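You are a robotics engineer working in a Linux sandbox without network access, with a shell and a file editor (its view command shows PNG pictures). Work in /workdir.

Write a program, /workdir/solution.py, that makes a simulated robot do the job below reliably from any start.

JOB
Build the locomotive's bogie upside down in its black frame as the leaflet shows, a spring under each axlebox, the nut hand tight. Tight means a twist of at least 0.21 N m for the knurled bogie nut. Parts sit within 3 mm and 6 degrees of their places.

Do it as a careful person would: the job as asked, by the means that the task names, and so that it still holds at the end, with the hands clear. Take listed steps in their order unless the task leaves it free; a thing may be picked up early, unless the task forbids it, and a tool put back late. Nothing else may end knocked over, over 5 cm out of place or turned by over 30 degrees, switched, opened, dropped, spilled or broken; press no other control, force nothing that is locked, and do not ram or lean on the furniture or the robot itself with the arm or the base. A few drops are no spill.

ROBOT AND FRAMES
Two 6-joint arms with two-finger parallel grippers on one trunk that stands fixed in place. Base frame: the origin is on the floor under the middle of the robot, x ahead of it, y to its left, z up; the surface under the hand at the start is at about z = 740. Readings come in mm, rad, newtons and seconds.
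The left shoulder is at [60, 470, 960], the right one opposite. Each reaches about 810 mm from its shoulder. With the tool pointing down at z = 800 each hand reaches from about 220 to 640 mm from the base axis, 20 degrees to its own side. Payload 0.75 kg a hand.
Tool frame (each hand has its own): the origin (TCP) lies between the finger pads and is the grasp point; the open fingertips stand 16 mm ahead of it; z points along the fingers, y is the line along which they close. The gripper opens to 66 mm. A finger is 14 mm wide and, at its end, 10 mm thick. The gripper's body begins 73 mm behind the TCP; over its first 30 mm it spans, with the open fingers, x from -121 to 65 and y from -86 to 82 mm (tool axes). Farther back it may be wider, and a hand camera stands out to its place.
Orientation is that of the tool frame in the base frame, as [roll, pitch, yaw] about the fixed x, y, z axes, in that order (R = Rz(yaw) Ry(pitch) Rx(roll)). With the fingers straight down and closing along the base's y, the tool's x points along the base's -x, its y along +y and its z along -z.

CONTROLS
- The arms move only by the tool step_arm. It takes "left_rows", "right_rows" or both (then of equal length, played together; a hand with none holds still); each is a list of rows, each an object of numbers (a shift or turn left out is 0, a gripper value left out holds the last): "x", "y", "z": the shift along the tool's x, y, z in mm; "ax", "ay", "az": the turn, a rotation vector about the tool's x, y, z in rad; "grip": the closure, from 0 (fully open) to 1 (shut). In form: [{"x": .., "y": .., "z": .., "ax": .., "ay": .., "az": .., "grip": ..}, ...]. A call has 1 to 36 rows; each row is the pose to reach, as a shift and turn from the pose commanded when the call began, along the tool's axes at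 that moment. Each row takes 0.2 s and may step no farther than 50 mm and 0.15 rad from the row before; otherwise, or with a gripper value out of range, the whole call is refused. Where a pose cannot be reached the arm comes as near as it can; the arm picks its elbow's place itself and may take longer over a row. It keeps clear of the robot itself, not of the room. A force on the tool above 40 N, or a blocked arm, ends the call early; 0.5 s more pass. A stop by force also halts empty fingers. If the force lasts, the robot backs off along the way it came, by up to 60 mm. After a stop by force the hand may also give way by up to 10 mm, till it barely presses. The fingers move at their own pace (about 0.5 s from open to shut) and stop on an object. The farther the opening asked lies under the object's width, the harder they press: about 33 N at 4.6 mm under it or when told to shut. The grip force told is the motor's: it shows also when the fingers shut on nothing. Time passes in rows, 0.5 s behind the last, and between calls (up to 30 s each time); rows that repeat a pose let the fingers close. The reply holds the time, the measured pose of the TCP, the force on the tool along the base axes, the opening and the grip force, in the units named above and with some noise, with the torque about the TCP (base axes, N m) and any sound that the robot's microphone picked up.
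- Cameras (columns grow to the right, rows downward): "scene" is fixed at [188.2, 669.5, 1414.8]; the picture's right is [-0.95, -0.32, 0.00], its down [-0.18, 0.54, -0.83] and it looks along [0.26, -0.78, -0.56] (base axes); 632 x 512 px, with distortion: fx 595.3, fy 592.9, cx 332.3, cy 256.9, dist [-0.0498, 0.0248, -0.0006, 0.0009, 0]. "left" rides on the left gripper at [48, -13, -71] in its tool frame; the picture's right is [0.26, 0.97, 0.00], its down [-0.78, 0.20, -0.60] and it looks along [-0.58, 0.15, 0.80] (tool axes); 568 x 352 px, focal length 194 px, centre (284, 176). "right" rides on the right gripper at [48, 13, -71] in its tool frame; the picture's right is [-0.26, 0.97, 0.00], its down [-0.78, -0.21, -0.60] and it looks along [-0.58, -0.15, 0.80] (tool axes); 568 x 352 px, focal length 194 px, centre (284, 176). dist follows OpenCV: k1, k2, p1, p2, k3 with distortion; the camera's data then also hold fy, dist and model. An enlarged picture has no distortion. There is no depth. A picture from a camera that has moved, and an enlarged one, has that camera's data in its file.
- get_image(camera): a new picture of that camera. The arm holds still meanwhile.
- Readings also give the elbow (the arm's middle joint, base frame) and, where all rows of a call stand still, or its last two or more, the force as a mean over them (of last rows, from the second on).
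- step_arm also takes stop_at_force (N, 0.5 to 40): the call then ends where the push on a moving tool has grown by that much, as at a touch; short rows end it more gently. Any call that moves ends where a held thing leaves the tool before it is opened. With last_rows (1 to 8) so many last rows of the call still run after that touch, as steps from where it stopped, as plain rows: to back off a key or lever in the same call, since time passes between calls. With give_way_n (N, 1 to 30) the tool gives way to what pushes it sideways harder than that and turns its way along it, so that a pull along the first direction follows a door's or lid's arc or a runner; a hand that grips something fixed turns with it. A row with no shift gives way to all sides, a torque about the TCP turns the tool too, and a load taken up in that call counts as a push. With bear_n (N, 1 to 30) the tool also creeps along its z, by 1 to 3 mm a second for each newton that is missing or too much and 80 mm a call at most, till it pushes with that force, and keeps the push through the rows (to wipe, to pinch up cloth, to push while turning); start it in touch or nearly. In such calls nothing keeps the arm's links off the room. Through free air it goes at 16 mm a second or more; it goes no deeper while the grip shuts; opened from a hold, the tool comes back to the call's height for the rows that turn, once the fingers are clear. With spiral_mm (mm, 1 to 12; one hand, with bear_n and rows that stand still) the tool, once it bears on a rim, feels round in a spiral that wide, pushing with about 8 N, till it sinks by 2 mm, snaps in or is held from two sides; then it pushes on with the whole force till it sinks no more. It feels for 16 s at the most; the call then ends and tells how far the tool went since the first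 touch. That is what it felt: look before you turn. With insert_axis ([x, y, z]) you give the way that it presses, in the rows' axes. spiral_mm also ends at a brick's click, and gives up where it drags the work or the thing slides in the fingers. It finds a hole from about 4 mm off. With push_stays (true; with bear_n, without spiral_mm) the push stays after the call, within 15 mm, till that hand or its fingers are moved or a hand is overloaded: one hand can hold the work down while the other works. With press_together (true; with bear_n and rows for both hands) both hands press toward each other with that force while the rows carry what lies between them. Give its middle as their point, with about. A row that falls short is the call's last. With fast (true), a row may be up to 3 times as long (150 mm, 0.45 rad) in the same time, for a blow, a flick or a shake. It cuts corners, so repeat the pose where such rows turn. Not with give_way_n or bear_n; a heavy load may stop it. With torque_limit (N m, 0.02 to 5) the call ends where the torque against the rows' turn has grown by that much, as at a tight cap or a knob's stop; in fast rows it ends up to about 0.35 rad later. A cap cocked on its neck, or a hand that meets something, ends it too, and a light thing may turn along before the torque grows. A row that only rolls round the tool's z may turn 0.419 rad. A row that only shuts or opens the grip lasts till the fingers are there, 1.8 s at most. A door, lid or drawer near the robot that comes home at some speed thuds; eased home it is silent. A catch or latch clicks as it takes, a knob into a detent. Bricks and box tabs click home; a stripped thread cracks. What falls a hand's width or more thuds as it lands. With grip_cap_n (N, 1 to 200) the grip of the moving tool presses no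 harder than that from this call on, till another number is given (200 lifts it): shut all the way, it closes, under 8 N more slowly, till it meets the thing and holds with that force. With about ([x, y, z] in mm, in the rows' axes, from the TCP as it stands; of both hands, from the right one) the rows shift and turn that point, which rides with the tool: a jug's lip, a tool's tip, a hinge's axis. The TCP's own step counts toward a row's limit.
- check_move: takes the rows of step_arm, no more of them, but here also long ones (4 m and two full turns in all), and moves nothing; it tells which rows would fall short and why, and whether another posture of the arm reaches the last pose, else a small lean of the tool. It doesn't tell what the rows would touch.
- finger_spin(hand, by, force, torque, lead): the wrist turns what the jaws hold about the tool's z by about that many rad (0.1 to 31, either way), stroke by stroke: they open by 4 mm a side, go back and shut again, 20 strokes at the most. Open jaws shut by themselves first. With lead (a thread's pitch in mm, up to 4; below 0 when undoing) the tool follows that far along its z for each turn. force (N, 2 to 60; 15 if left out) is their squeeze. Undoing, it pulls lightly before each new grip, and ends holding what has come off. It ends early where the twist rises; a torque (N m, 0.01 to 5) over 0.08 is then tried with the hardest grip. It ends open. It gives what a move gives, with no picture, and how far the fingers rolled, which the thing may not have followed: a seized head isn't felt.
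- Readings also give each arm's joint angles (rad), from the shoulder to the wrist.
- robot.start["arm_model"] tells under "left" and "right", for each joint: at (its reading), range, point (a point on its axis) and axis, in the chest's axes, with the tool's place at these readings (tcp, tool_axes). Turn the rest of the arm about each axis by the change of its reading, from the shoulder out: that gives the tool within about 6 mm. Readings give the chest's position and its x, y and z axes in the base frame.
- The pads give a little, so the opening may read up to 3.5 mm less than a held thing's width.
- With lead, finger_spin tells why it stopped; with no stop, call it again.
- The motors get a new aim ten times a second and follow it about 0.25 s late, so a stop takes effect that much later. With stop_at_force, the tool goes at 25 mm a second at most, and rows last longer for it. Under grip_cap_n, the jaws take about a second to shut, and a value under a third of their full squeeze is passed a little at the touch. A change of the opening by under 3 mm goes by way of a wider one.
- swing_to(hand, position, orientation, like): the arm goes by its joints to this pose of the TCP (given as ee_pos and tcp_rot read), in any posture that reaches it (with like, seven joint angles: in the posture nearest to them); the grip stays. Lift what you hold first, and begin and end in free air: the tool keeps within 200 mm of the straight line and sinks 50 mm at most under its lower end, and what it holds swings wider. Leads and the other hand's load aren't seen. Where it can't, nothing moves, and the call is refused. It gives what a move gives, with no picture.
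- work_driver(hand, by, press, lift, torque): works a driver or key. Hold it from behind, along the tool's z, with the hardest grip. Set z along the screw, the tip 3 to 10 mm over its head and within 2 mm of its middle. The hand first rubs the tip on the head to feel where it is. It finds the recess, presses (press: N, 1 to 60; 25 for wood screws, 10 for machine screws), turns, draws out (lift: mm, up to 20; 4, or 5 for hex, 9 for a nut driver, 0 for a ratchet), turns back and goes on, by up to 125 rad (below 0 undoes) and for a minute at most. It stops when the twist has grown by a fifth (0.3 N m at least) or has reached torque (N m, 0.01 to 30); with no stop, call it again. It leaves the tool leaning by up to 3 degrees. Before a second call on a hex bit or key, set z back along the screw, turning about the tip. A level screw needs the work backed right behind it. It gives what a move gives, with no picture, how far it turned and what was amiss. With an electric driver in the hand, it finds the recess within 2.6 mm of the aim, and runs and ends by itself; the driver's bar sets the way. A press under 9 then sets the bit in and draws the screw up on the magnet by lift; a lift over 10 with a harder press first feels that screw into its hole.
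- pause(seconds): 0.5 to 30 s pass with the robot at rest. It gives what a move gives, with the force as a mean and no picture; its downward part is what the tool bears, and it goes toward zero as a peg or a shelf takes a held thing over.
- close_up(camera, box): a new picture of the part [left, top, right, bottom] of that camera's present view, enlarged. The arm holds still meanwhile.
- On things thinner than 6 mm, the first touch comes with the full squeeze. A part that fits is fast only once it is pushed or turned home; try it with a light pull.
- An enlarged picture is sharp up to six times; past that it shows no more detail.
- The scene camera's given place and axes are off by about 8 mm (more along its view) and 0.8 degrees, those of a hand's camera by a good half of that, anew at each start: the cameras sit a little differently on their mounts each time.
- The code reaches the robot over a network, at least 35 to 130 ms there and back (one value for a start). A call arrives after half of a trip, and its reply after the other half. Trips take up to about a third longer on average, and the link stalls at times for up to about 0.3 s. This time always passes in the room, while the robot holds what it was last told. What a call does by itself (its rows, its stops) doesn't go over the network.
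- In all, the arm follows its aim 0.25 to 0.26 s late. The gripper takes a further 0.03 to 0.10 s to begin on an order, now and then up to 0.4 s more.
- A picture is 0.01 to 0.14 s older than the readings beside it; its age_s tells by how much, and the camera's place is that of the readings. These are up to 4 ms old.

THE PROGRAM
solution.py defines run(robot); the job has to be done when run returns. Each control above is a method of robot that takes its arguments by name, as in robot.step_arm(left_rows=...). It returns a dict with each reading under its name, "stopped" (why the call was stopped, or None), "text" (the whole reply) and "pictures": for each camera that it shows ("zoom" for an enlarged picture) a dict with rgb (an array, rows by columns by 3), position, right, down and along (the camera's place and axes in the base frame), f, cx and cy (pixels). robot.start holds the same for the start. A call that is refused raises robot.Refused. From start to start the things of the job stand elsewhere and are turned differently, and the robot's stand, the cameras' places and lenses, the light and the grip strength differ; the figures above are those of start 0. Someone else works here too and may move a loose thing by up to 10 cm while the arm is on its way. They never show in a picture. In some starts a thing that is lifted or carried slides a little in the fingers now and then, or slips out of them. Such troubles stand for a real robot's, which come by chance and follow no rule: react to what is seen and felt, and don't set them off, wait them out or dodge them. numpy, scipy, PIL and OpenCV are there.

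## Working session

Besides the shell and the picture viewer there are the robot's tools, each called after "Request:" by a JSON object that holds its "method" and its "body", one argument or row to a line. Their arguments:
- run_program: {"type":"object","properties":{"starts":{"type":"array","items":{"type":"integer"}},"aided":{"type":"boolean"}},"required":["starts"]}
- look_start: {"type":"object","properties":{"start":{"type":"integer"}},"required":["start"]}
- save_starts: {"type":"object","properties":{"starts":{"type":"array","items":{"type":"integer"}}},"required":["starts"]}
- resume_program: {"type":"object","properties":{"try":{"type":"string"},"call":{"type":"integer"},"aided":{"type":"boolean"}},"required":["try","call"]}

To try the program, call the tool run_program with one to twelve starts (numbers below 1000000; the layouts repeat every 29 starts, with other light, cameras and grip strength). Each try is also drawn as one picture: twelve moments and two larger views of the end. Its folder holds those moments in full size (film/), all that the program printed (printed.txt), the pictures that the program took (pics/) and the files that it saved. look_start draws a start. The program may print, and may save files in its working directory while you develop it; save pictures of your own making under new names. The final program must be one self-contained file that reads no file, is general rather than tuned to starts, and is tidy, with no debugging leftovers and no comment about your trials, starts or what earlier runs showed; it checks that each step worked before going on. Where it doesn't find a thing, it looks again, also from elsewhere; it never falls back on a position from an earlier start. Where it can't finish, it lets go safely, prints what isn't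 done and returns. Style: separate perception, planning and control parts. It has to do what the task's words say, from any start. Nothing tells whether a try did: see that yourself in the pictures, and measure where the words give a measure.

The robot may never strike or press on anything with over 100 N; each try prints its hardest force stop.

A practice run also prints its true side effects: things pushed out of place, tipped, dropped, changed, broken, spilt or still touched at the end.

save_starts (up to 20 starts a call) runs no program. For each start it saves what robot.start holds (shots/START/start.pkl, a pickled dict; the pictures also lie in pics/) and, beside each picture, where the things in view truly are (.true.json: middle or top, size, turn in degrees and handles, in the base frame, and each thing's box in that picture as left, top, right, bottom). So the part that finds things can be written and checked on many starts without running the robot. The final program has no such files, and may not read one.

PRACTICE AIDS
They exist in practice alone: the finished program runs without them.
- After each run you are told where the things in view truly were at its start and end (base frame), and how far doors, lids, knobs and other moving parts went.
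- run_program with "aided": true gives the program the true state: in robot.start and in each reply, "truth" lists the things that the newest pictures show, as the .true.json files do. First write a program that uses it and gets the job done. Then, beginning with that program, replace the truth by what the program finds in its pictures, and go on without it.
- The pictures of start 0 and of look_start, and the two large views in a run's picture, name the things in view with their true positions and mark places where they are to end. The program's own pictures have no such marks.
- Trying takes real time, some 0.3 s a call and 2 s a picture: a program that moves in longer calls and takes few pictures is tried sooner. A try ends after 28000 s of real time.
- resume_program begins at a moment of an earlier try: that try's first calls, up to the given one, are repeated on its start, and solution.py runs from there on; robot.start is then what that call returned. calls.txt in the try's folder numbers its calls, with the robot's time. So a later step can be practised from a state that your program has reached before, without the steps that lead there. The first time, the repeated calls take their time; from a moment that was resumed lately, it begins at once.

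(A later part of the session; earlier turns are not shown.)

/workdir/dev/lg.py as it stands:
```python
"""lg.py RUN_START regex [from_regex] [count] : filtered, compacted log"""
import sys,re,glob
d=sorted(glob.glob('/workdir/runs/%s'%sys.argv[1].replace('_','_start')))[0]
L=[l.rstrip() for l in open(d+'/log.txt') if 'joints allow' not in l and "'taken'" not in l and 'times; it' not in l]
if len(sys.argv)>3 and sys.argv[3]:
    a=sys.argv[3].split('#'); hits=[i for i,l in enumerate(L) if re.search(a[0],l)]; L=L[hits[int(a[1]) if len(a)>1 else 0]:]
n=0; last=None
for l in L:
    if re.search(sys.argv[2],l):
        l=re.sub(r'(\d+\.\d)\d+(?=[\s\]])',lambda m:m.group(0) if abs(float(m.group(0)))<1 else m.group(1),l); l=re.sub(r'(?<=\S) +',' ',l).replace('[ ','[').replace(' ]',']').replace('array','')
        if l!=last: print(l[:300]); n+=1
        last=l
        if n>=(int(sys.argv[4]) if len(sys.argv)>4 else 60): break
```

```bash
cd /workdir && ls runs | tail -8 && python3 dev/lg.py 053_17 'PLAN|TROUBLE|!!|END|ASTRAY|BARRED|LOST|DRAG' | cut -c1-260 | tail -40
```

```text
052_start6
052_start7
053_start14
053_start15
053_start16
053_start17
053_start18
053_start19
  !! 324 step_arm None {'right hand out of reach, approached as far as the arm can': 'row 6 (row 6: joint 4 at its end (1 is at the shoulder); short by 3.0 mm and 0.052 rad)'}
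TROUBLE the arm was stopped on its way
PLAN axlebox right table [383.9 -16.3 759.3] [384. -16. 762.4] cost 2.9 lean [37.5 42.5] 30.0 44.0 39.0 [0. 0. 16.] t 548.4 cpu 84.9
  !! 326 step_arm None {'right hand out of reach, approached as far as the arm can': 'row 4 (row 4: joint 4 at its end (1 is at the shoulder); short by 3.0 mm and 0.087 rad)'}
  !! 327 step_arm None {'right hand out of reach, approached as far as the arm can': 'row 4 (row 4: joint 4 at its end (1 is at the shoulder); short by 5.0 mm and 0.105 rad)'}
  !! 328 step_arm None {'right hand out of reach, approached as far as the arm can': 'row 4 (row 4: joint 4 at its end (1 is at the shoulder); short by 3.0 mm and 0.07 rad)'}
  !! 329 step_arm None {'right hand out of reach, approached as far as the arm can': 'row 5 (row 5: joint 4 at its end (1 is at the shoulder); short by 2.0 mm and 0.07 rad)'}
  !! 330 step_arm None {'right hand out of reach, approached as far as the arm can': 'row 5 (row 5: joint 4 at its end (1 is at the shoulder); short by 1.0 mm and 0.052 rad)'}
TROUBLE the arm was stopped on its way
PLAN axlebox right table [383.9 -16.3 759.3] [384. -16. 762.4] cost 2.9 lean [37.5 42.5] 30.0 44.0 39.0 [0. 0. 16.] t 557.6 cpu 85.6
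  !! 332 step_arm None {'right hand out of reach, approached as far as the arm can': 'row 4 (row 4: joint 4 at its end (1 is at the shoulder); short by 3.0 mm and 0.087 rad)'}
  !! 333 step_arm None {'right hand out of reach, approached as far as the arm can': 'row 4 (row 4: joint 4 at its end (1 is at the shoulder); short by 5.0 mm and 0.105 rad)'}
  !! 334 step_arm None {'right hand out of reach, approached as far as the arm can': 'row 4 (row 4: joint 4 at its end (1 is at the shoulder); short by 3.0 mm and 0.07 rad)'}
  !! 335 step_arm None {'right hand out of reach, approached as far as the arm can': 'row 4 (row 4: joint 4 at its end (1 is at the shoulder); short by 3.0 mm and 0.052 rad)'}
  !! 336 step_arm None {'right hand out of reach, approached as far as the arm can': 'row 5 (row 5: joint 4 at its end (1 is at the shoulder); short by 3.0 mm and 0.052 rad)'}
TROUBLE the arm was stopped on its way
PLAN axlebox right table [383.9 -16.3 759.3] [384. -16. 762.4] cost 2.9 lean [37.5 42.5] 30.0 44.0 39.0 [0. 0. 16.] t 566.4 cpu 86.4
  !! 338 step_arm None {'right hand out of reach, approached as far as the arm can': 'row 4 (row 4: joint 4 at its end (1 is at the shoulder); short by 7.0 mm and 0.122 rad)'}
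  !! 339 step_arm None {'right hand out of reach, approached as far as the arm can': 'row 3 (row 3: joint 4 at its end (1 is at the shoulder); short by 3.0 mm and 0.052 rad)'}
  !! 340 step_arm None {'right hand out of reach, approached as far as the arm can': 'row 4 (row 4: joint 4 at its end (1 is at the shoulder); short by 4.0 mm and 0.087 rad)'}
  !! 341 step_arm None {'right hand out of reach, approached as far as the arm can': 'row 4 (row 4: joint 4 at its end (1 is at the shoulder); short by 3.0 mm and 0.07 rad)'}
  !! 342 step_arm None {'right hand out of reach, approached as far as the arm can': 'row 5 (row 5: joint 4 at its end (1 is at the shoulder); short by 2.0 mm and 0.07 rad)'}
TROUBLE the arm was stopped on its way
PLAN axlebox right table [383.9 -16.3 759.3] [384. -16. 762.4] cost 2.9 lean [37.5 42.5] 30.0 44.0 39.0 [0. 0. 16.] t 575.0 cpu 87.1
  !! 344 step_arm None {'right hand out of reach, approached as far as the arm can': 'row 4 (row 4: joint 4 at its end (1 is at the shoulder); short by 6.0 mm and 0.122 rad)'}
  !! 345 step_arm None {'right hand out of reach, approached as far as the arm can': 'row 3 (row 3: joint 4 at its end (1 is at the shoulder); short by 3.0 mm and 0.07 rad)'}
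  !! 346 step_arm None {'right hand out of reach, approached as far as the arm can': 'row 3 (row 3: joint 4 at its end (1 is at the shoulder); short by 2.0 mm and 0.07 rad)'}
  !! 347 step_arm None {'right hand out of reach, approached as far as the arm can': 'row 4 (row 4: joint 4 at its end (1 is at the shoulder); short by 2.0 mm and 0.07 rad)'}
  !! 348 step_arm None {'right hand out of reach, approached as far as the arm can': 'row 4 (row 4: joint 4 at its end (1 is at the shoulder); short by 2.0 mm and 0.052 rad)'}
TROUBLE the arm was stopped on its way
PLAN axlebox right table [383.9 -16.3 759.3] [384. -16. 762.4] cost 2.9 lean [37.5 42.5] 30.0 44.0 39.0 [0. 0. 16.] t 586.0 cpu 87.8
  !! 352 step_arm None {'right hand out of reach, approached as far as the arm can': 'row 4 (row 4: joint 4 at its end (1 is at the shoulder); short by 8.0 mm and 0.122 rad)'}
  !! 353 step_arm None {'right hand out of reach, approached as far as the arm can': 'row 3 (row 3: joint 4 at its end (1 is at the shoulder); short by 5.0 mm and 0.087 rad)'}
  !! 354 step_arm None {'right hand out of reach, approached as far as the arm can': 'row 3 (row 3: joint 4, 6 at its end (1 is at the shoulder); short by 4.0 mm and 0.07 rad)'}
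  !! 355 step_arm None {'right hand out of reach, approached as far as the arm can': 'row 4 (row 4: joint 4, 6 at its end (1 is at the shoulder); short by 5.0 mm and 0.087 rad)'}
  !! 356 step_arm None {'right hand out of reach, approached as far as the arm can': 'row 3 (row 3: joint 4, 6 at its end (1 is at the shoulder); short by 3.0 mm and 0.052 rad)'}
TROUBLE the arm was stopped on its way
PLAN axlebox right table [383.9 -16.3 759.3] [384. -16. 762.4] cost 2.9 lean [37.5 42.5] 30.0 44.0 39.0 [0. 0. 16.] t 596.9 cpu 88.5
  !! 360 step_arm None {'right hand out of reach, approached as far as the arm can': 'row 3 (row 3: joint 4, 6 at its end (1 is at the shoulder); short by 3.0 mm and 0.07 rad)'}
  !! 361 step_arm None {'right hand out of reach, approached as far as the arm can': 'row 3 (row 3: joint 4, 6 at its end (1 is at the shoulder); short by 6.0 mm and 0.087 rad)'}
```

```bash
cd /workdir && wc -l src/*.py
```

```text
   236 src/a_geom.py
   190 src/b_shapes.py
   236 src/c_vision.py
   101 src/d_calib.py
   358 src/d_scene.py
   191 src/d_stock.py
   136 src/d_stray.py
   104 src/e_kin.py
   184 src/f_room.py
   553 src/f_task.py
   225 src/g_arm.py
   280 src/h_eyes.py
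   475 src/i_job.py
  3269 total
```

```bash
cd /workdir && python3 dev/lg.py 053_17 'PLAN|TROUBLE|!!|END|ASTRAY|BARRED|LOST|DRAG' | cut -c1-220 | head -24; cat src/g_arm.py
```

```text
PLAN spring right seat [351.5 -225.4 747.] [353.7 -330.4 760.5] cost 1.0 lean [0.04 0.24] 11.7 25.7 20.7 [0. 0. 13.] t 148.7 cpu 44.8
PLAN spring right seat [538.9 -241.7 747.] [409.1 -351.7 763.2] cost 1.0 lean [0.07 0.61] 11.7 25.7 20.7 [0. 0. 13.] t 209.2 cpu 46.6
PLAN spring left table [322.2 193.6 745.8] [384. -16. 757.8] cost 3.6 lean [37.5 42.5] 11.7 25.7 20.7 [-0. 0. 15.] t 171.6 cpu 49.5
PLAN spring right seat [382.8 -15.1 757.] [306.6 -435.2 761.9] cost 1.0 lean [0. 0.69] 11.7 25.7 20.7 [0. 0. 13.] t 257.4 cpu 50.9
PLAN wheel set left table [496.7 120.2 791.0] [656. 400. 778.6] cost 3.2 lean [17.1 16.7] 13.0 27.0 33.0 [0. -0. 6.] t 293.8 cpu 67.0
PLAN spring left table [590.2 142.5 747.] [384. -16. 757.] cost 0.99 lean [15.0 15.] 11.7 25.7 20.7 [-0. 0. 14.] t 397.6 cpu 74.3
PLAN spring right seat [384.0 -16.5 757.] [361.8 -461.8 762.8] cost 1.0 lean [0. 0.32] 11.7 25.7 20.7 [0. 0. 13.] t 357.9 cpu 75.6
PLAN axlebox right table [276.5 -24.9 749.3] [384. -16. 759.3] cost 0.76 lean [0.27 0.] 30.0 44.0 39.0 [0. 0. 10.] t 477.6 cpu 79.2
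PLAN axlebox right table [483.9 -207.2 749.3] [464. -256. 752.4] cost 3.2 lean [37.3 42.5] 30.0 44.0 39.0 [0. 0. 16.] t 510.0 cpu 81.9
  !! 314 step_arm None {'right hand out of reach, approached as far as the arm can': 'row 32 (row 32: joint 4 at its end (1 is at the shoulder); short by 24.0 mm and 0.14 rad)'}
  !! 315 step_arm None {'right hand out of reach, approached as far as the arm can': 'row 3 (row 3: joint 4 at its end (1 is at the shoulder); short by 11.0 mm and 0.087 rad)'}
  !! 316 step_arm None {'right hand out of reach, approached as far as the arm can': 'row 3 (row 3: joint 4 at its end (1 is at the shoulder); short by 5.0 mm and 0.07 rad)'}
  !! 317 step_arm None {'right hand out of reach, approached as far as the arm can': 'row 3 (row 3: joint 4 at its end (1 is at the shoulder); short by 18.0 mm and 0.07 rad)'}
  !! 318 step_arm None {'right hand out of reach, approached as far as the arm can': 'row 3 (row 3: joint 4 at its end (1 is at the shoulder); short by 2.0 mm and 0.052 rad)'}
TROUBLE the arm was stopped on its way
PLAN axlebox right table [383.9 -16.3 759.3] [384. -16. 762.4] cost 2.9 lean [37.5 42.5] 30.0 44.0 39.0 [0. 0. 16.] t 538.8 cpu 84.1
  !! 320 step_arm None {'right hand out of reach, approached as far as the arm can': 'row 4 (row 4: joint 4 at its end (1 is at the shoulder); short by 3.0 mm and 0.07 rad)'}
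  !! 321 step_arm None {'right hand out of reach, approached as far as the arm can': 'row 4 (row 4: joint 4 at its end (1 is at the shoulder); short by 2.0 mm and 0.07 rad)'}
  !! 322 step_arm None {'right hand out of reach, approached as far as the arm can': 'row 5 (row 5: joint 4 at its end (1 is at the shoulder); short by 3.0 mm and 0.07 rad)'}
  !! 323 step_arm None {'right hand out of reach, approached as far as the arm can': 'row 5 (row 5: joint 4 at its end (1 is at the shoulder); short by 3.0 mm and 0.07 rad)'}
  !! 324 step_arm None {'right hand out of reach, approached as far as the arm can': 'row 6 (row 6: joint 4 at its end (1 is at the shoulder); short by 3.0 mm and 0.052 rad)'}
TROUBLE the arm was stopped on its way
PLAN axlebox right table [383.9 -16.3 759.3] [384. -16. 762.4] cost 2.9 lean [37.5 42.5] 30.0 44.0 39.0 [0. 0. 16.] t 548.4 cpu 84.9
  !! 326 step_arm None {'right hand out of reach, approached as far as the arm can': 'row 4 (row 4: joint 4 at its end (1 is at the shoulder); short by 3.0 mm and 0.087 rad)'}

# ======================================================================================
# Control: one arm, its gripper and its camera
# ======================================================================================

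ROW_TIME, MOST_ROWS = 0.2, 36
CLEAR_PIXEL = (284, 80)
BRISK, CARRYING, STEADY, GENTLE = 170.0, 130.0, 70.0, 25.0
PLAY = vec(2.2, 13.0, 5.5, 2.5, 3.0, 3.3) / 1000
DROOP = vec(0, 0.08, 0.02, 0, 0, 0) / 1000
LOAD_DROOP, LOAD_PLAY = vec(0, 7, 1, 9, 16, 0) / 1e6, vec(0, 3.3, 0.5, 1.7, 3, 0) / 1e6
DRAG, FORCE_LIMIT = vec(0, -13.0, 24.0, 0, 0, 0), 38.0
LEAST_TURN = vec(1.0, 1.5, 3.0, 5.0, 1.5, 6.0) / 1000


class Trouble(Exception):
    """A step did not go as planned."""


class Stopped(Trouble):
    """A move was cut short."""


def camera_pose(picture):
    axes = np.array([picture["right"], picture["down"], picture["along"]]).T
    return pose(picture["position"], Rotation.from_matrix(axes).as_matrix())


class Arm:
    """Moves one tool through true poses, making up for the joints' offsets and friction."""

    def __init__(self, robot, side):
        self.robot, self.side = robot, side
        start = robot.start
        self.chain = Chain(vec(*start["chest position"]) + start["arm_model"][side]["point"][1])
        self.offsets, self.trim = np.zeros(6), np.zeros(6)
        self.take(start)
        self.aim = self.chain.tool(self.read)
        self.nominal_mount = inverse(self.aim) @ camera_pose(start["pictures"][side])
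        self.mount = self.nominal_mount
        self.sag, self.heading, self.load = vec(0, 0.033, 0.008, 0, 0, 0), np.zeros(6), 0.0
        self.picture_size = vec(*start["pictures"][side]["rgb"].shape[1::-1])
        self.lens = {key: start["pictures"][side][key] for key in ("f", "cx", "cy")}

    def take(self, reply):
        axes = Rotation.from_euler("xyz", reply[self.side + "_tcp_rot"]).as_matrix()
        self.read = self.chain.joints(pose(reply[self.side + "_ee_pos"], axes))
        self.gap = reply[self.side + "_finger_gap"]
        self.reply = reply

    @property
    def tool(self):
        return self.chain.tool(self.read + self.trim + self.offsets)

    @property
    def overloaded(self):
        return overload(self.read, self.load) > 0.15

    def stalls_on(self, tools):
        """Tells whether the shoulder would have to lift more than it can on the way through the poses."""
        path = self.chain.joints(np.array([self.tool] + list(tools)))
        return np.maximum(-np.diff(path[:, 1]), 0) @ (overload(path[1:], self.load) > 0.15) > 0.01

    # ---- moving ----

    def play_rows(self, aims, grip=None, **options):
        """Send the aims, in as many calls as it takes."""
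        for first in range(0, len(aims), MOST_ROWS):
            batch, back, rows = aims[first:first + MOST_ROWS], inverse(self.aim), []
            for aim in batch:
                step = back @ aim
                rows.append(dict(zip(("x", "y", "z", "ax", "ay", "az"), map(float, np.r_[step[:3, 3], turn_of(step)]))))
                if grip is not None:
                    rows[-1]["grip"] = float(grip)
            try:
                self.take(self.robot.step_arm(**{self.side + "_rows": rows}, **options))
            except self.robot.Refused as refusal:
                raise Stopped(f"a move was refused: {refusal}") from None
            self.aim = batch[-1]
            log("      rows", STATE["calls"], self.side, len(rows), "STOP" if self.reply["stopped"] else "", self.tool[:3, 3], self.gap)  # DEV
            short = [key for key in self.reply if "out of reach" in key]
            if self.reply["stopped"] or short:
                self.lose_aim()
                raise Stopped(self.reply["stopped"] or short[0])

    def lose_aim(self):
        self.aim = self.chain.tool(self.read)

    def lead(self, q):
        """How far each joint's aim has to lie beyond its angle, against weight and friction."""
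        lift = self.chain.rates(q)[2]
        return self.sag + (DROOP + self.load * LOAD_DROOP) * lift + self.heading * (PLAY + self.load * LOAD_PLAY * np.abs(lift))

    def drive(self, way, trust):
        """Take the joints through the angles, each with its lead.

        A joint that has next to no way to go keeps its aim. Trust is the weight that the lag
        seen at the end gets in the estimate of the sag.
        """
        aim, last, moved, aims = self.chain.joints(self.aim), self.read.copy(), np.zeros(6, bool), [self.aim]
        for index, q in enumerate(way):
            ahead = way[min(index + 2, len(way) - 1)] - last
            going = np.abs(ahead) > LEAST_TURN
            self.heading[going], last[going] = np.sign(ahead)[going], q[going]
            moved |= going
            aim = np.where(moved, q + self.lead(q), aim)
            aims += line(aims[-1], self.chain.tool(aim), 48, 0.145)
        self.play_rows(aims[1:])
        note_lag(self, aim, moved, trust, way)  # DEV
        self.sag += trust * moved * (aim - self.read - self.lead(self.read))

    def bear(self, load):
        """Take up or hand over a weight (N) without moving."""
        aim, change = self.chain.joints(self.aim), (load - self.load) * LOAD_DROOP * self.chain.rates(self.read)[2]
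        self.load = load
        if np.abs(change).max() > 0.002:
            self.play_rows([self.chain.tool(aim + share * change) for share in (0.5, 1)])

    def follow(self, tools, speed=STEADY, trust=0.8):
        """Go through the poses, easing in and out, and slowing at corners and where the joints' drag
        would be read as a blow."""
        path = np.vstack([self.read, self.chain.joints(np.array(tools)) - self.trim - self.offsets])
        here = [self.chain.tool(q) for q in path]
        steps = np.array([difference(b, a) for a, b in zip(here, here[1:])])
        lengths, angles = np.linalg.norm(steps[:, :3], axis=1), np.linalg.norm(steps[:, 3:], axis=1)
        bends = np.r_[0, np.linalg.norm(np.diff(steps[:, :3] / np.maximum(lengths, 3)[:, None], axis=0), axis=1)]
        drag = np.abs(np.diff(path, axis=0) @ DRAG) * leverage(path[1:]) * (1 + 0.1 * self.load)
        spare = np.maximum(FORCE_LIMIT - false_force(path[1:], self.load), 5)
        times = np.max([lengths / speed, angles / min(0.6, speed / 200), drag / spare], 0)
        clock = np.cumsum(np.r_[0, times + bends * speed / 600 + 1e-6])
        count = math.ceil(clock[-1] / ROW_TIME)
        moments = np.arange(1, count + 1) / count * clock[-1]
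        moments = np.r_[moments[0] / 8, moments[:-1], moments[-1] - moments[0] / 4, moments[-1]]
        self.drive(np.array([np.interp(moments, clock, column) for column in path.T]).T, trust)

    def go_straight(self, goal, speed=STEADY, trust=0.8):
        self.follow([self.chain.within_reach(tool) for tool in line(self.tool, goal)], speed, trust)

    def creep(self, shift, trust=0.45):
        """Shift the tool by a few millimetres with three joints only, so that the others stay stuck."""
        rates = self.chain.rates(self.read)
        lifter = 2 if self.overloaded else 1
        used = max(([0, lifter, 4], [0, lifter, 3]), key=lambda used: abs(np.linalg.det(rates[:, used])))
        rates, step = rates[:, used], np.zeros(6)
        step[used] = np.linalg.solve(rates.T @ rates + 100 * np.eye(3), rates.T @ shift)
        count = max(2, math.ceil(norm(shift) / GENTLE / ROW_TIME))
        self.drive([self.read + step * k / count for k in range(1, count + 1)], trust)

    def ease(self, point, aside=0.7, above=0.9, stride=4.0, rounds=10):
        """Creep to the point, to within so much aside and above, or till something bars the way down.

        Tells how far above the point the tool has ended.
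        """
        stalls = 0
        for _ in range(rounds):
            start, sag = self.tool[:3, 3], self.sag.copy()
            way = point - start
            if norm(way[:2]) < aside and -2 * above < -way[2] < above or stalls == 2:
                break
            way[2] = np.clip(way[2], -stride, stride) if not -2 * above < -way[2] < above else 0
            self.creep(way)
            barred = way[2] < -0.8 and start[2] - self.tool[2, 3] < -0.25 * way[2]
            stalls = stalls + 1 if barred else 0
            if barred and way[2] < -2:
                self.sag = sag
            log("    ease", way, point - self.tool[:3, 3], self.reply[self.side + "_force"], stalls)  # DEV
        return self.tool[2, 3] - point[2]

    def heave(self, height):
        """Creep straight up, pulling the harder the longer the tool stays down."""
        goal, aim = self.tool[:3, 3] + height * EZ, self.chain.joints(self.aim)
        self.heading[1:3] = -0.6 if self.overloaded else -1, -1
        aim[1:3] = (self.read + self.lead(self.read))[1:3]
        self.play_rows([self.chain.tool(aim)] * 2)
        for _ in range(10):
            way = goal - self.tool[:3, 3]
            if way[2] < 2:
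                return
            self.creep(np.clip(way, -5, 5), trust=0.9)
            log("    heave", goal - self.tool[:3, 3], self.reply[self.side + "_force"])  # DEV
        raise Trouble("the part does not come up")

    def roll(self, angle, step=0.4, **options):
        """Turn the last joint alone."""
        count = 1 + int(abs(angle) / step)
        self.play_rows([self.aim @ pose(rotation=rot_z(angle * k / count)) for k in range(1, count + 1)], **options)

    def open_to(self, gap):
        self.play_rows([self.aim] * 2, grip=np.clip(1 - gap / OPENING, 0, 1))

    # ---- looking ----

    def camera_at(self, tool):
        return tool @ self.mount

    def facing(self, target, axes, distance, pixel=CLEAR_PIXEL):
        """The tool pose with these axes whose camera has the target at that pixel and distance."""
        ray = unit(vec(pixel[0] - self.lens["cx"], pixel[1] - self.lens["cy"], self.lens["f"]))
        return pose(target - axes @ apply(self.mount, distance * ray), axes)

    def look(self, around=None, magnification=6.0):
        """A picture; if points are given, enlarged to hold them, by magnification at the most."""
        if around is None:
            picture = self.robot.get_image(camera=self.side)["pictures"][self.side]
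        else:
            local = apply(inverse(self.camera_at(self.tool)), np.atleast_2d(around))
            pixels = vec(self.lens["cx"], self.lens["cy"]) + self.lens["f"] * local[:, :2] / np.maximum(local[:, 2:], 20)
            pixels = np.clip(pixels, 0, self.picture_size)
            half = self.picture_size / 2 * np.clip((np.ptp(pixels, axis=0) / self.picture_size).max(), 1 / magnification, 1)
            middle = np.clip((pixels.min(0) + pixels.max(0)) / 2, half, self.picture_size - half)
            box = [float(v) for v in np.r_[middle - half, middle + half]]
            picture = self.robot.close_up(camera=self.side, box=box)["pictures"]["zoom"]
        shown = self.chain.joints(camera_pose(picture) @ inverse(self.nominal_mount))
        self.trim = shown - self.read
        view = View(picture, None)
        view.joints, view.gap, view.side = shown, self.gap, self.side
        self.orient(view)
        keep_view(view, picture)  # DEV
        return view

    def orient(self, view):
        """Give the view its camera's pose and the fingers that screen it, by the present calibration."""
        view.tool = self.chain.tool(view.joints + self.offsets)
        view.camera = self.camera_at(view.tool)
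        view.screens = [(fingers(round(view.gap)), view.tool, 0.8)]
```

```bash
cd /workdir && cat src/e_kin.py src/f_room.py
```

```text
# ======================================================================================
# Planning: the arm's kinematics
# ======================================================================================

UPPER_ARM, FOREARM, HAND, OPENING = vec(60.0, 0.0, 300.0), 300.0, 199.7, 66.0
CRANK = math.atan2(UPPER_ARM[0], UPPER_ARM[2])
JOINT_LOW = vec(-2.9, -1.55, 0.50, -2.4, 0.28, -2.9)
JOINT_HIGH = vec(2.9, 1.19, 2.75, 2.4, 2.12, 2.9)
LINK_WEIGHTS, SHOULDER_LIFT = (19.8, 10.9, 3.3), 10.3


def pointing(yaw=0.0, lean=0.0, bearing=0.0):
    """Tool axes with the fingers down, turned by yaw, their tips swung out by lean toward bearing."""
    return turn(lean * vec(math.sin(bearing), -math.cos(bearing), 0)) @ rot_z(yaw) @ np.diag([-1.0, 1.0, -1.0])


class Chain:
    """The six joints of one arm, from the shoulder out."""

    def __init__(self, shoulder):
        self.shoulder = np.asarray(shoulder, float)

    def tool(self, q):
        upper = rot_z(q[0]) @ rot_y(q[1])
        fore = upper @ rot_y(q[2])
        hand = fore @ rot_z(q[3]) @ rot_y(q[4]) @ rot_z(q[5])
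        return pose(self.shoulder + upper @ UPPER_ARM + FOREARM * fore[:, 2] + HAND * hand[:, 2], hand)

    def rates(self, q):
        """How the tool's position changes with each joint, as [axis, joint]."""
        here = self.tool(q)[:3, 3]
        return np.array([self.tool(q + 1e-4 * axis)[:3, 3] - here for axis in np.eye(6)]).T / 1e-4

    def joints(self, tools):
        """The elbow-up joint angles for one tool pose or a stack of them."""
        x, y, z = np.moveaxis(tools[..., :3, 3] - HAND * tools[..., :3, 2] - self.shoulder, -1, 0)
        upper = norm(UPPER_ARM)
        bend = np.arccos(np.clip((x * x + y * y + z * z - upper ** 2 - FOREARM ** 2) / (2 * upper * FOREARM), -1, 1))
        waist = np.arctan2(y, x)
        rise = np.arctan2(np.hypot(x, y), z) - np.arctan2(FOREARM * np.sin(bend), upper + FOREARM * np.cos(bend))
        cw, sw, cp, sp = np.cos(waist), np.sin(waist), np.cos(rise + bend), np.sin(rise + bend)
        fore = np.stack([np.stack(axis, -1) for axis in ((cw * cp, sw * cp, -sp), (-sw, cw, 0 * sw),
                                                         (cw * sp, sw * sp, cp))], -2)
        m = fore @ tools[..., :3, :3]
        return np.stack([waist, rise - CRANK, bend + CRANK, np.arctan2(m[..., 1, 2], m[..., 0, 2]),
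                         np.arccos(np.clip(m[..., 2, 2], -1, 1)), np.arctan2(m[..., 2, 1], -m[..., 2, 0])], -1)

    def slack(self, tools):
        """How far the joints stay from their limits (below zero: out of reach)."""
        q = self.joints(tools)
        return np.minimum(q - JOINT_LOW, JOINT_HIGH - q).min(-1)

    def bearing(self, point):
        return math.atan2(point[1] - self.shoulder[1], point[0] - self.shoulder[0])

    def within_reach(self, tool):
        """The pose drawn in toward the shoulder as far as the elbow needs."""
        inward = -rot_z(self.bearing(tool[:3, 3]))[:, 0]
        for _ in range(60):
            if self.joints(tool)[2] > JOINT_LOW[2]:
                break
            tool = shifted(tool, 2 * inward)
        return tool

    def sweep(self, a, b):
        """Tool poses from a to b with all joints turning evenly, never sagging under the line."""
        qa, qb = self.joints(a), self.joints(b)
        count = 1 + int(max(norm(b[:3, 3] - a[:3, 3]) / 12, np.abs(qb - qa).max() / 0.06))
        tools = []
        for share in np.arange(1, count + 1) / count:
            tool = self.tool(qa + share * (qb - qa))
            level = shifted(tool, EZ * (a[2, 3] + share * (b[2, 3] - a[2, 3]) - tool[2, 3]))
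            tools.append(level if self.slack(level) > -0.05 else tool)
        return tools


def leverage(q):
    """How much a stretched elbow magnifies the joints' friction in the force that is read."""
    return 1 / np.sin(np.clip(q[..., 2] - CRANK, 0.2, HALF / 2))


def levers(q):
    """How far the upper arm, the forearm and the hand each reach out from the shoulder's axis."""
    pitch, swivel, bend = q[..., 1] + q[..., 2], q[..., 3], q[..., 4]
    return (norm(UPPER_ARM) * np.sin(q[..., 1] + CRANK), FOREARM * np.sin(pitch),
            HAND * (np.cos(bend) * np.sin(pitch) + np.sin(bend) * np.cos(swivel) * np.cos(pitch)))


def false_force(q, weight):
    """The force (N) that friction may show in a slow move through free air."""
    return 3 + (4.5 + 0.45 * weight + 0.027 * sum(levers(q)[1:])) * leverage(q)


def overload(q, weight):
    """By how much (N m) the arm and its load weigh more than the shoulder lifts with ease."""
    return sum((share + weight) * lever for share, lever in zip(LINK_WEIGHTS, levers(q))) / 1000 - SHOULDER_LIFT


def line(a, b, step=6.0, swing_step=0.05):
    """Poses along the straight way from a to b."""
    way = difference(b, a)
    count = 1 + int(max(norm(way[:3]) / step, norm(way[3:]) / swing_step))
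    return [nudged(a, way * k / count) for k in range(1, count + 1)]

# ======================================================================================
# Planning: room for the hand
# ======================================================================================

FAR, PLATFORM_FRONT, PLATFORM_TOP = 10.0, 174.0, 865.0
HAND_BOXES = [((-120, -28, -150), (-56, 28, -92)), ((-56, -14, -140), (-30, 14, -116)), ((26, -24, -102), (67, 24, -72)),
              ((-29, -84, -115), (29, 84, -74)), ((-40, -40, -215), (32, 40, -115))]


def skin_of(low, high, spacing):
    """Points all over the faces of a box."""
    axes = [np.linspace(a, b, 2 + int((b - a) / spacing)) for a, b in zip(low, high)]
    points = np.stack(np.meshgrid(*axes), -1).reshape(-1, 3)
    return points[(np.isclose(points, low) | np.isclose(points, high)).any(1)]


def hand_skin():
    """Points on the shut hand; for each, the way it goes as the hand opens and the extra room it needs."""
    pad = [skin_of((-7, 0, z), (7, 10, z), 4.9) for z in (16, 12, 8, 3, -3, -9, -16, -24, -34)]
    pad = [ring[(np.abs(ring[:, 0]) > 6) | (np.abs(ring[:, 1] - 5) > 4)] for ring in pad]
    blade = [skin_of((x0, y0, z), (x1, y1, z), 16) for z, x0, x1, y0, y1 in (
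        (-8, -10, 13.5, 2.4, 12.6), (-16, -12.7, 15, 3.2, 16.3), (-24, -15.6, 16.7, 4, 19.9), (-32, -18.5, 18.2, 4.9, 23.5),
        (-40, -21.3, 19.8, 5.7, 27), (-50, -25, 28, 6.5, 32), (-62, -27, 24, 6.5, 32))]
    groups = [(np.vstack(points) * (1, side, 1), side, room) for points, room in ((pad, 0), (blade, -1)) for side in (1, -1)]
    for low, high in HAND_BOXES:
        fine, coarse = skin_of(low, high, 14), skin_of(low, high, 26)
        groups.append((np.vstack([fine[fine[:, 2] > -80], coarse[(coarse[:, 2] <= -80) & (coarse[:, 2] > low[2])]]), 0, 3))
    return tuple(np.concatenate(column) for column in zip(*[
        (points, np.full(len(points), side), np.full(len(points), room)) for points, side, room in groups]))


SKIN, SKIN_SIDE, SKIN_ROOM = hand_skin()
FINGER_SKIN, BODY_SKIN = np.flatnonzero(SKIN_SIDE), np.flatnonzero(SKIN_SIDE == 0)
PAD_EDGES = (SKIN_ROOM == 0) & (np.abs(SKIN[:, 0]) > 6) & (np.abs(np.abs(SKIN[:, 1]) - 5) > 4)
PAD_CORNERS = np.flatnonzero(PAD_EDGES & np.isin(SKIN[:, 2], (TIP, 3, -16)))
OUTERMOST = np.r_[np.flatnonzero(PAD_EDGES & (SKIN[:, 2] == TIP)), BODY_SKIN[ConvexHull(SKIN[BODY_SKIN]).vertices]]


def hand_points(tools, gaps, which=slice(None)):
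    """The skin of the hand at each of the poses and openings, as [pose, point, axis]."""
    spread_by = (tools[:, :3, 1] * np.reshape(gaps, (-1, 1)) / 2)[:, None] * SKIN_SIDE[which, None]
    return SKIN[which] @ tools[:, :3, :3].transpose(0, 2, 1) + tools[:, None, :3, 3] + spread_by


def platform_gap(tools):
    """How far the hand stays ahead of the robot's platform or above it."""
    x, z = (tools[..., axis, :3] @ SKIN[OUTERMOST].T + tools[..., axis, 3:] for axis in (0, 2))
    return np.maximum(x - PLATFORM_FRONT, z - PLATFORM_TOP).min(-1)


@functools.lru_cache(maxsize=None)
def field_of(shape):
    """The distances from the shape, up to FAR, on a grid: its corner, its cell and its values."""
    cell, low = 0.75 if shape.radius < 30 else 1.5, shape.low - FAR
    values = np.full(((shape.high + FAR - low) / cell).astype(int) + 3, FAR, np.float32)
    for hull, planes in zip(shape.hulls, shape.planes):
        block = tuple(slice(int(a / cell), int(b / cell) + 2) for a, b in zip(hull.min(0) - shape.low, hull.max(0) + FAR - low))
        x, y, z = (axis * cell + corner for axis, corner in zip(np.ogrid[block], low))
        height = functools.reduce(np.maximum, (a * x + b * y + c * z + d for a, b, c, d in planes))
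        values[block] = np.minimum(values[block], height)
    return low, cell, values


def raised(tools, height):
    tools = np.array(tools)
    tools[..., 2, 3] += height
    return tools


def backed(tools, distance):
    return tools @ pose(-distance * EZ)


class Room:
    """The ground and the bodies (shape, pose) that the hand has to keep clear of."""

    TRAVEL_MARGIN, TRAVEL_SLOPE, TRAVEL_FLOOR = 16.0, 0.7, TABLE + 100

    def __init__(self, ground, bodies):
        self.ground, self.bodies = ground, [(FIXTURES, ground.board)] + bodies

    def with_body(self, shape, place):
        return Room(self.ground, self.bodies[1:] + [(shape, place)])

    def distances(self, points):
        """Each point's distance from the bodies, the board's sides and the clutter, up to FAR."""
        gaps = np.minimum(points[:, 2] - at(self.ground.canopy, points), FAR)
        low = np.flatnonzero(points[:, 2] < TABLE + BOARD_HEIGHT)
        gaps[low] = np.minimum(gaps[low], self.ground.beyond_board(points[low]))
        low = np.flatnonzero(points[:, 2] < at(self.skyline, points))
        x, y, z = points[low].T
        for shape, place in self.bodies:
            box = apply(place, shape.box_corners)
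            (x0, y0, _), (x1, y1, z1) = box.min(0) - FAR, box.max(0) + FAR
            near = low[(x > x0) & (x < x1) & (y > y0) & (y < y1) & (z < z1)]
            if len(near):
                corner, cell, values = field_of(shape)
                cells = (apply(inverse(place), points[near]) - corner) / cell
                gaps[near] = np.minimum(gaps[near], map_coordinates(values, cells.T, order=1, cval=FAR))
        return gaps

    def clearance(self, tools, gaps, which=slice(None)):
        """How far the hand stays from everything but the ground under it, for each pose and opening."""
        if len(tools) > 1 and len(tools) * len(SKIN_ROOM[which]) > 100000:
            halves = zip(np.array_split(tools, 2), np.array_split(gaps, 2))
            return np.concatenate([self.clearance(*half, which) for half in halves])
        points = hand_points(tools, gaps, which)
        return (self.distances(points.reshape(-1, 3)).reshape(points.shape[:2]) - SKIN_ROOM[which]).min(1)

    def height(self, tools, gaps):
        """How high the hand stands over the table or the board."""
        points = hand_points(tools, gaps, OUTERMOST)
        return (points[..., 2] - self.ground.level(points) - SKIN_ROOM[OUTERMOST]).min(1)

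    def tops(self):
        """A map of the bodies' heights (zero where there is none)."""
        tops = np.zeros(GRID.shape[:2], np.float32)
        hulls = [apply(place, hull) for shape, place in self.bodies for hull in shape.hulls]
        for hull in sorted(hulls, key=lambda hull: hull[:, 2].max()):
            cells = ((hull[:, 1::-1] - GRID_LOW[::-1]) / CELL).round().astype(np.int32)
            cv2.fillConvexPoly(tops, cv2.convexHull(cells), float(hull[:, 2].max()))
        return tops

    def skyline(self):
        """A map of the height above which no body is near."""
        return cv2.dilate(self.tops, np.ones((round(2 * FAR / CELL) + 1,) * 2)) + FAR

    def ceiling(self):
        """A map of the least height to travel at."""
        tops = np.maximum(np.maximum(self.tops, self.ground.canopy), TABLE + 28).astype(np.float32)
        return cv2.dilate(tops, disc(self.TRAVEL_MARGIN / CELL)) + self.TRAVEL_MARGIN

    def free(self):
        """A map of the distance to the nearest thing or edge."""
        bare = self.ground.open & (self.tops == 0) & (np.abs(self.ground.beyond_board(GRID)) > CELL)
        return cv2.distanceTransform(bare.astype(np.uint8), cv2.DIST_L2, 3) * CELL

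    def lack(self, tools, gap, load=None, floor=0.0):
        """By how much each pose is too low to travel at; load holds points in the tool's axes."""
        points = hand_points(tools, gap)
        if load is not None:
            points = np.concatenate([points, load @ tools[:, :3, :3].transpose(0, 2, 1) + tools[:, None, :3, 3]], 1)
        return (np.maximum(at(self.ceiling, points), np.reshape(floor, (-1, 1))) - points[..., 2]).max(1)

    def route(self, chain, start, goal, gap, load=None, higher=0.0):
        """Poses from the start up, over all that stands in the way or may have been put there, and down to the goal."""
        way = np.array([start] + chain.sweep(start, goal))
        along = np.cumsum(np.r_[0, np.linalg.norm(np.diff(way[:, :2, 3], axis=0), axis=1)])
        lifted, floor = way, (self.TRAVEL_FLOOR + higher) * (np.minimum(along, along[-1] - along) > 30)
        for _ in range(2):
            least = lifted[:, 2, 3] + self.lack(lifted, gap, load, floor)
            heights = (least - self.TRAVEL_SLOPE * np.abs(along[:, None] - along)).max(1)
            heights = np.maximum(heights, lifted[:, 2, 3])
            lifted = np.array([chain.within_reach(tool) for tool in raised(way, heights - way[:, 2, 3])])
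        return line(start, lifted[0]) + list(lifted[1:]) + line(lifted[-1], goal)

    def hoisting(self, chain, start, gap, load, weight):
        """Stages of poses that bring in a load which is too heavy for the shoulder where it is.

        The elbow lifts it and the wrist tucks it under the forearm; only then does the shoulder
        rise and the elbow bend. These two never work against each other, which would read as a blow.
        """
        first, best = chain.joints(start), None
        most_lift = max(first[2] - CRANK - 0.22, 0)
        for lift in np.unique(np.minimum(np.arange(0, 0.6, 0.08), most_lift)):
            wrists = [backed(chain.tool(q), HAND)[:3, 3] for q in (first, first - lift * np.eye(6)[2])]
            lifted = chain.joints(shifted(start, wrists[1] - wrists[0]))
            for swivel, bend, roll in itertools.product((0, -0.5, 0.5, -0.9, 0.9), (1.0, 1.5, 1.85, 2.12), (0, -0.7, 0.7)):
                tucked = np.r_[lifted[:3], swivel, max(bend, lifted[4]), np.clip(lifted[5] + roll, -2.8, 2.8)]
                cost = 10 * max(overload(tucked, weight), 0) + leverage(tucked) + 0.3 * np.abs(tucked - lifted).sum()
                if best is None or cost < best[0]:
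                    tools = np.array([chain.tool(q) for q in np.linspace(lifted, tucked, 7)])
                    cost += max(self.lack(tools, gap, load).max(), 0) ** 2 / 30
                    if best is None or cost < best[0]:
                        best = cost, lifted, tucked
        _, lifted, tucked = best
        risen = tucked - vec(0, 0.33, 0.04, 0, 0, 0)
        stations = [first, lifted, tucked, risen, risen + vec(0, 0.02, 0.45, 0, -0.3, 0)]
        return [[chain.tool(q) for q in np.linspace(a, b, 13)[1:]] for a, b in zip(stations, stations[1:])]
```

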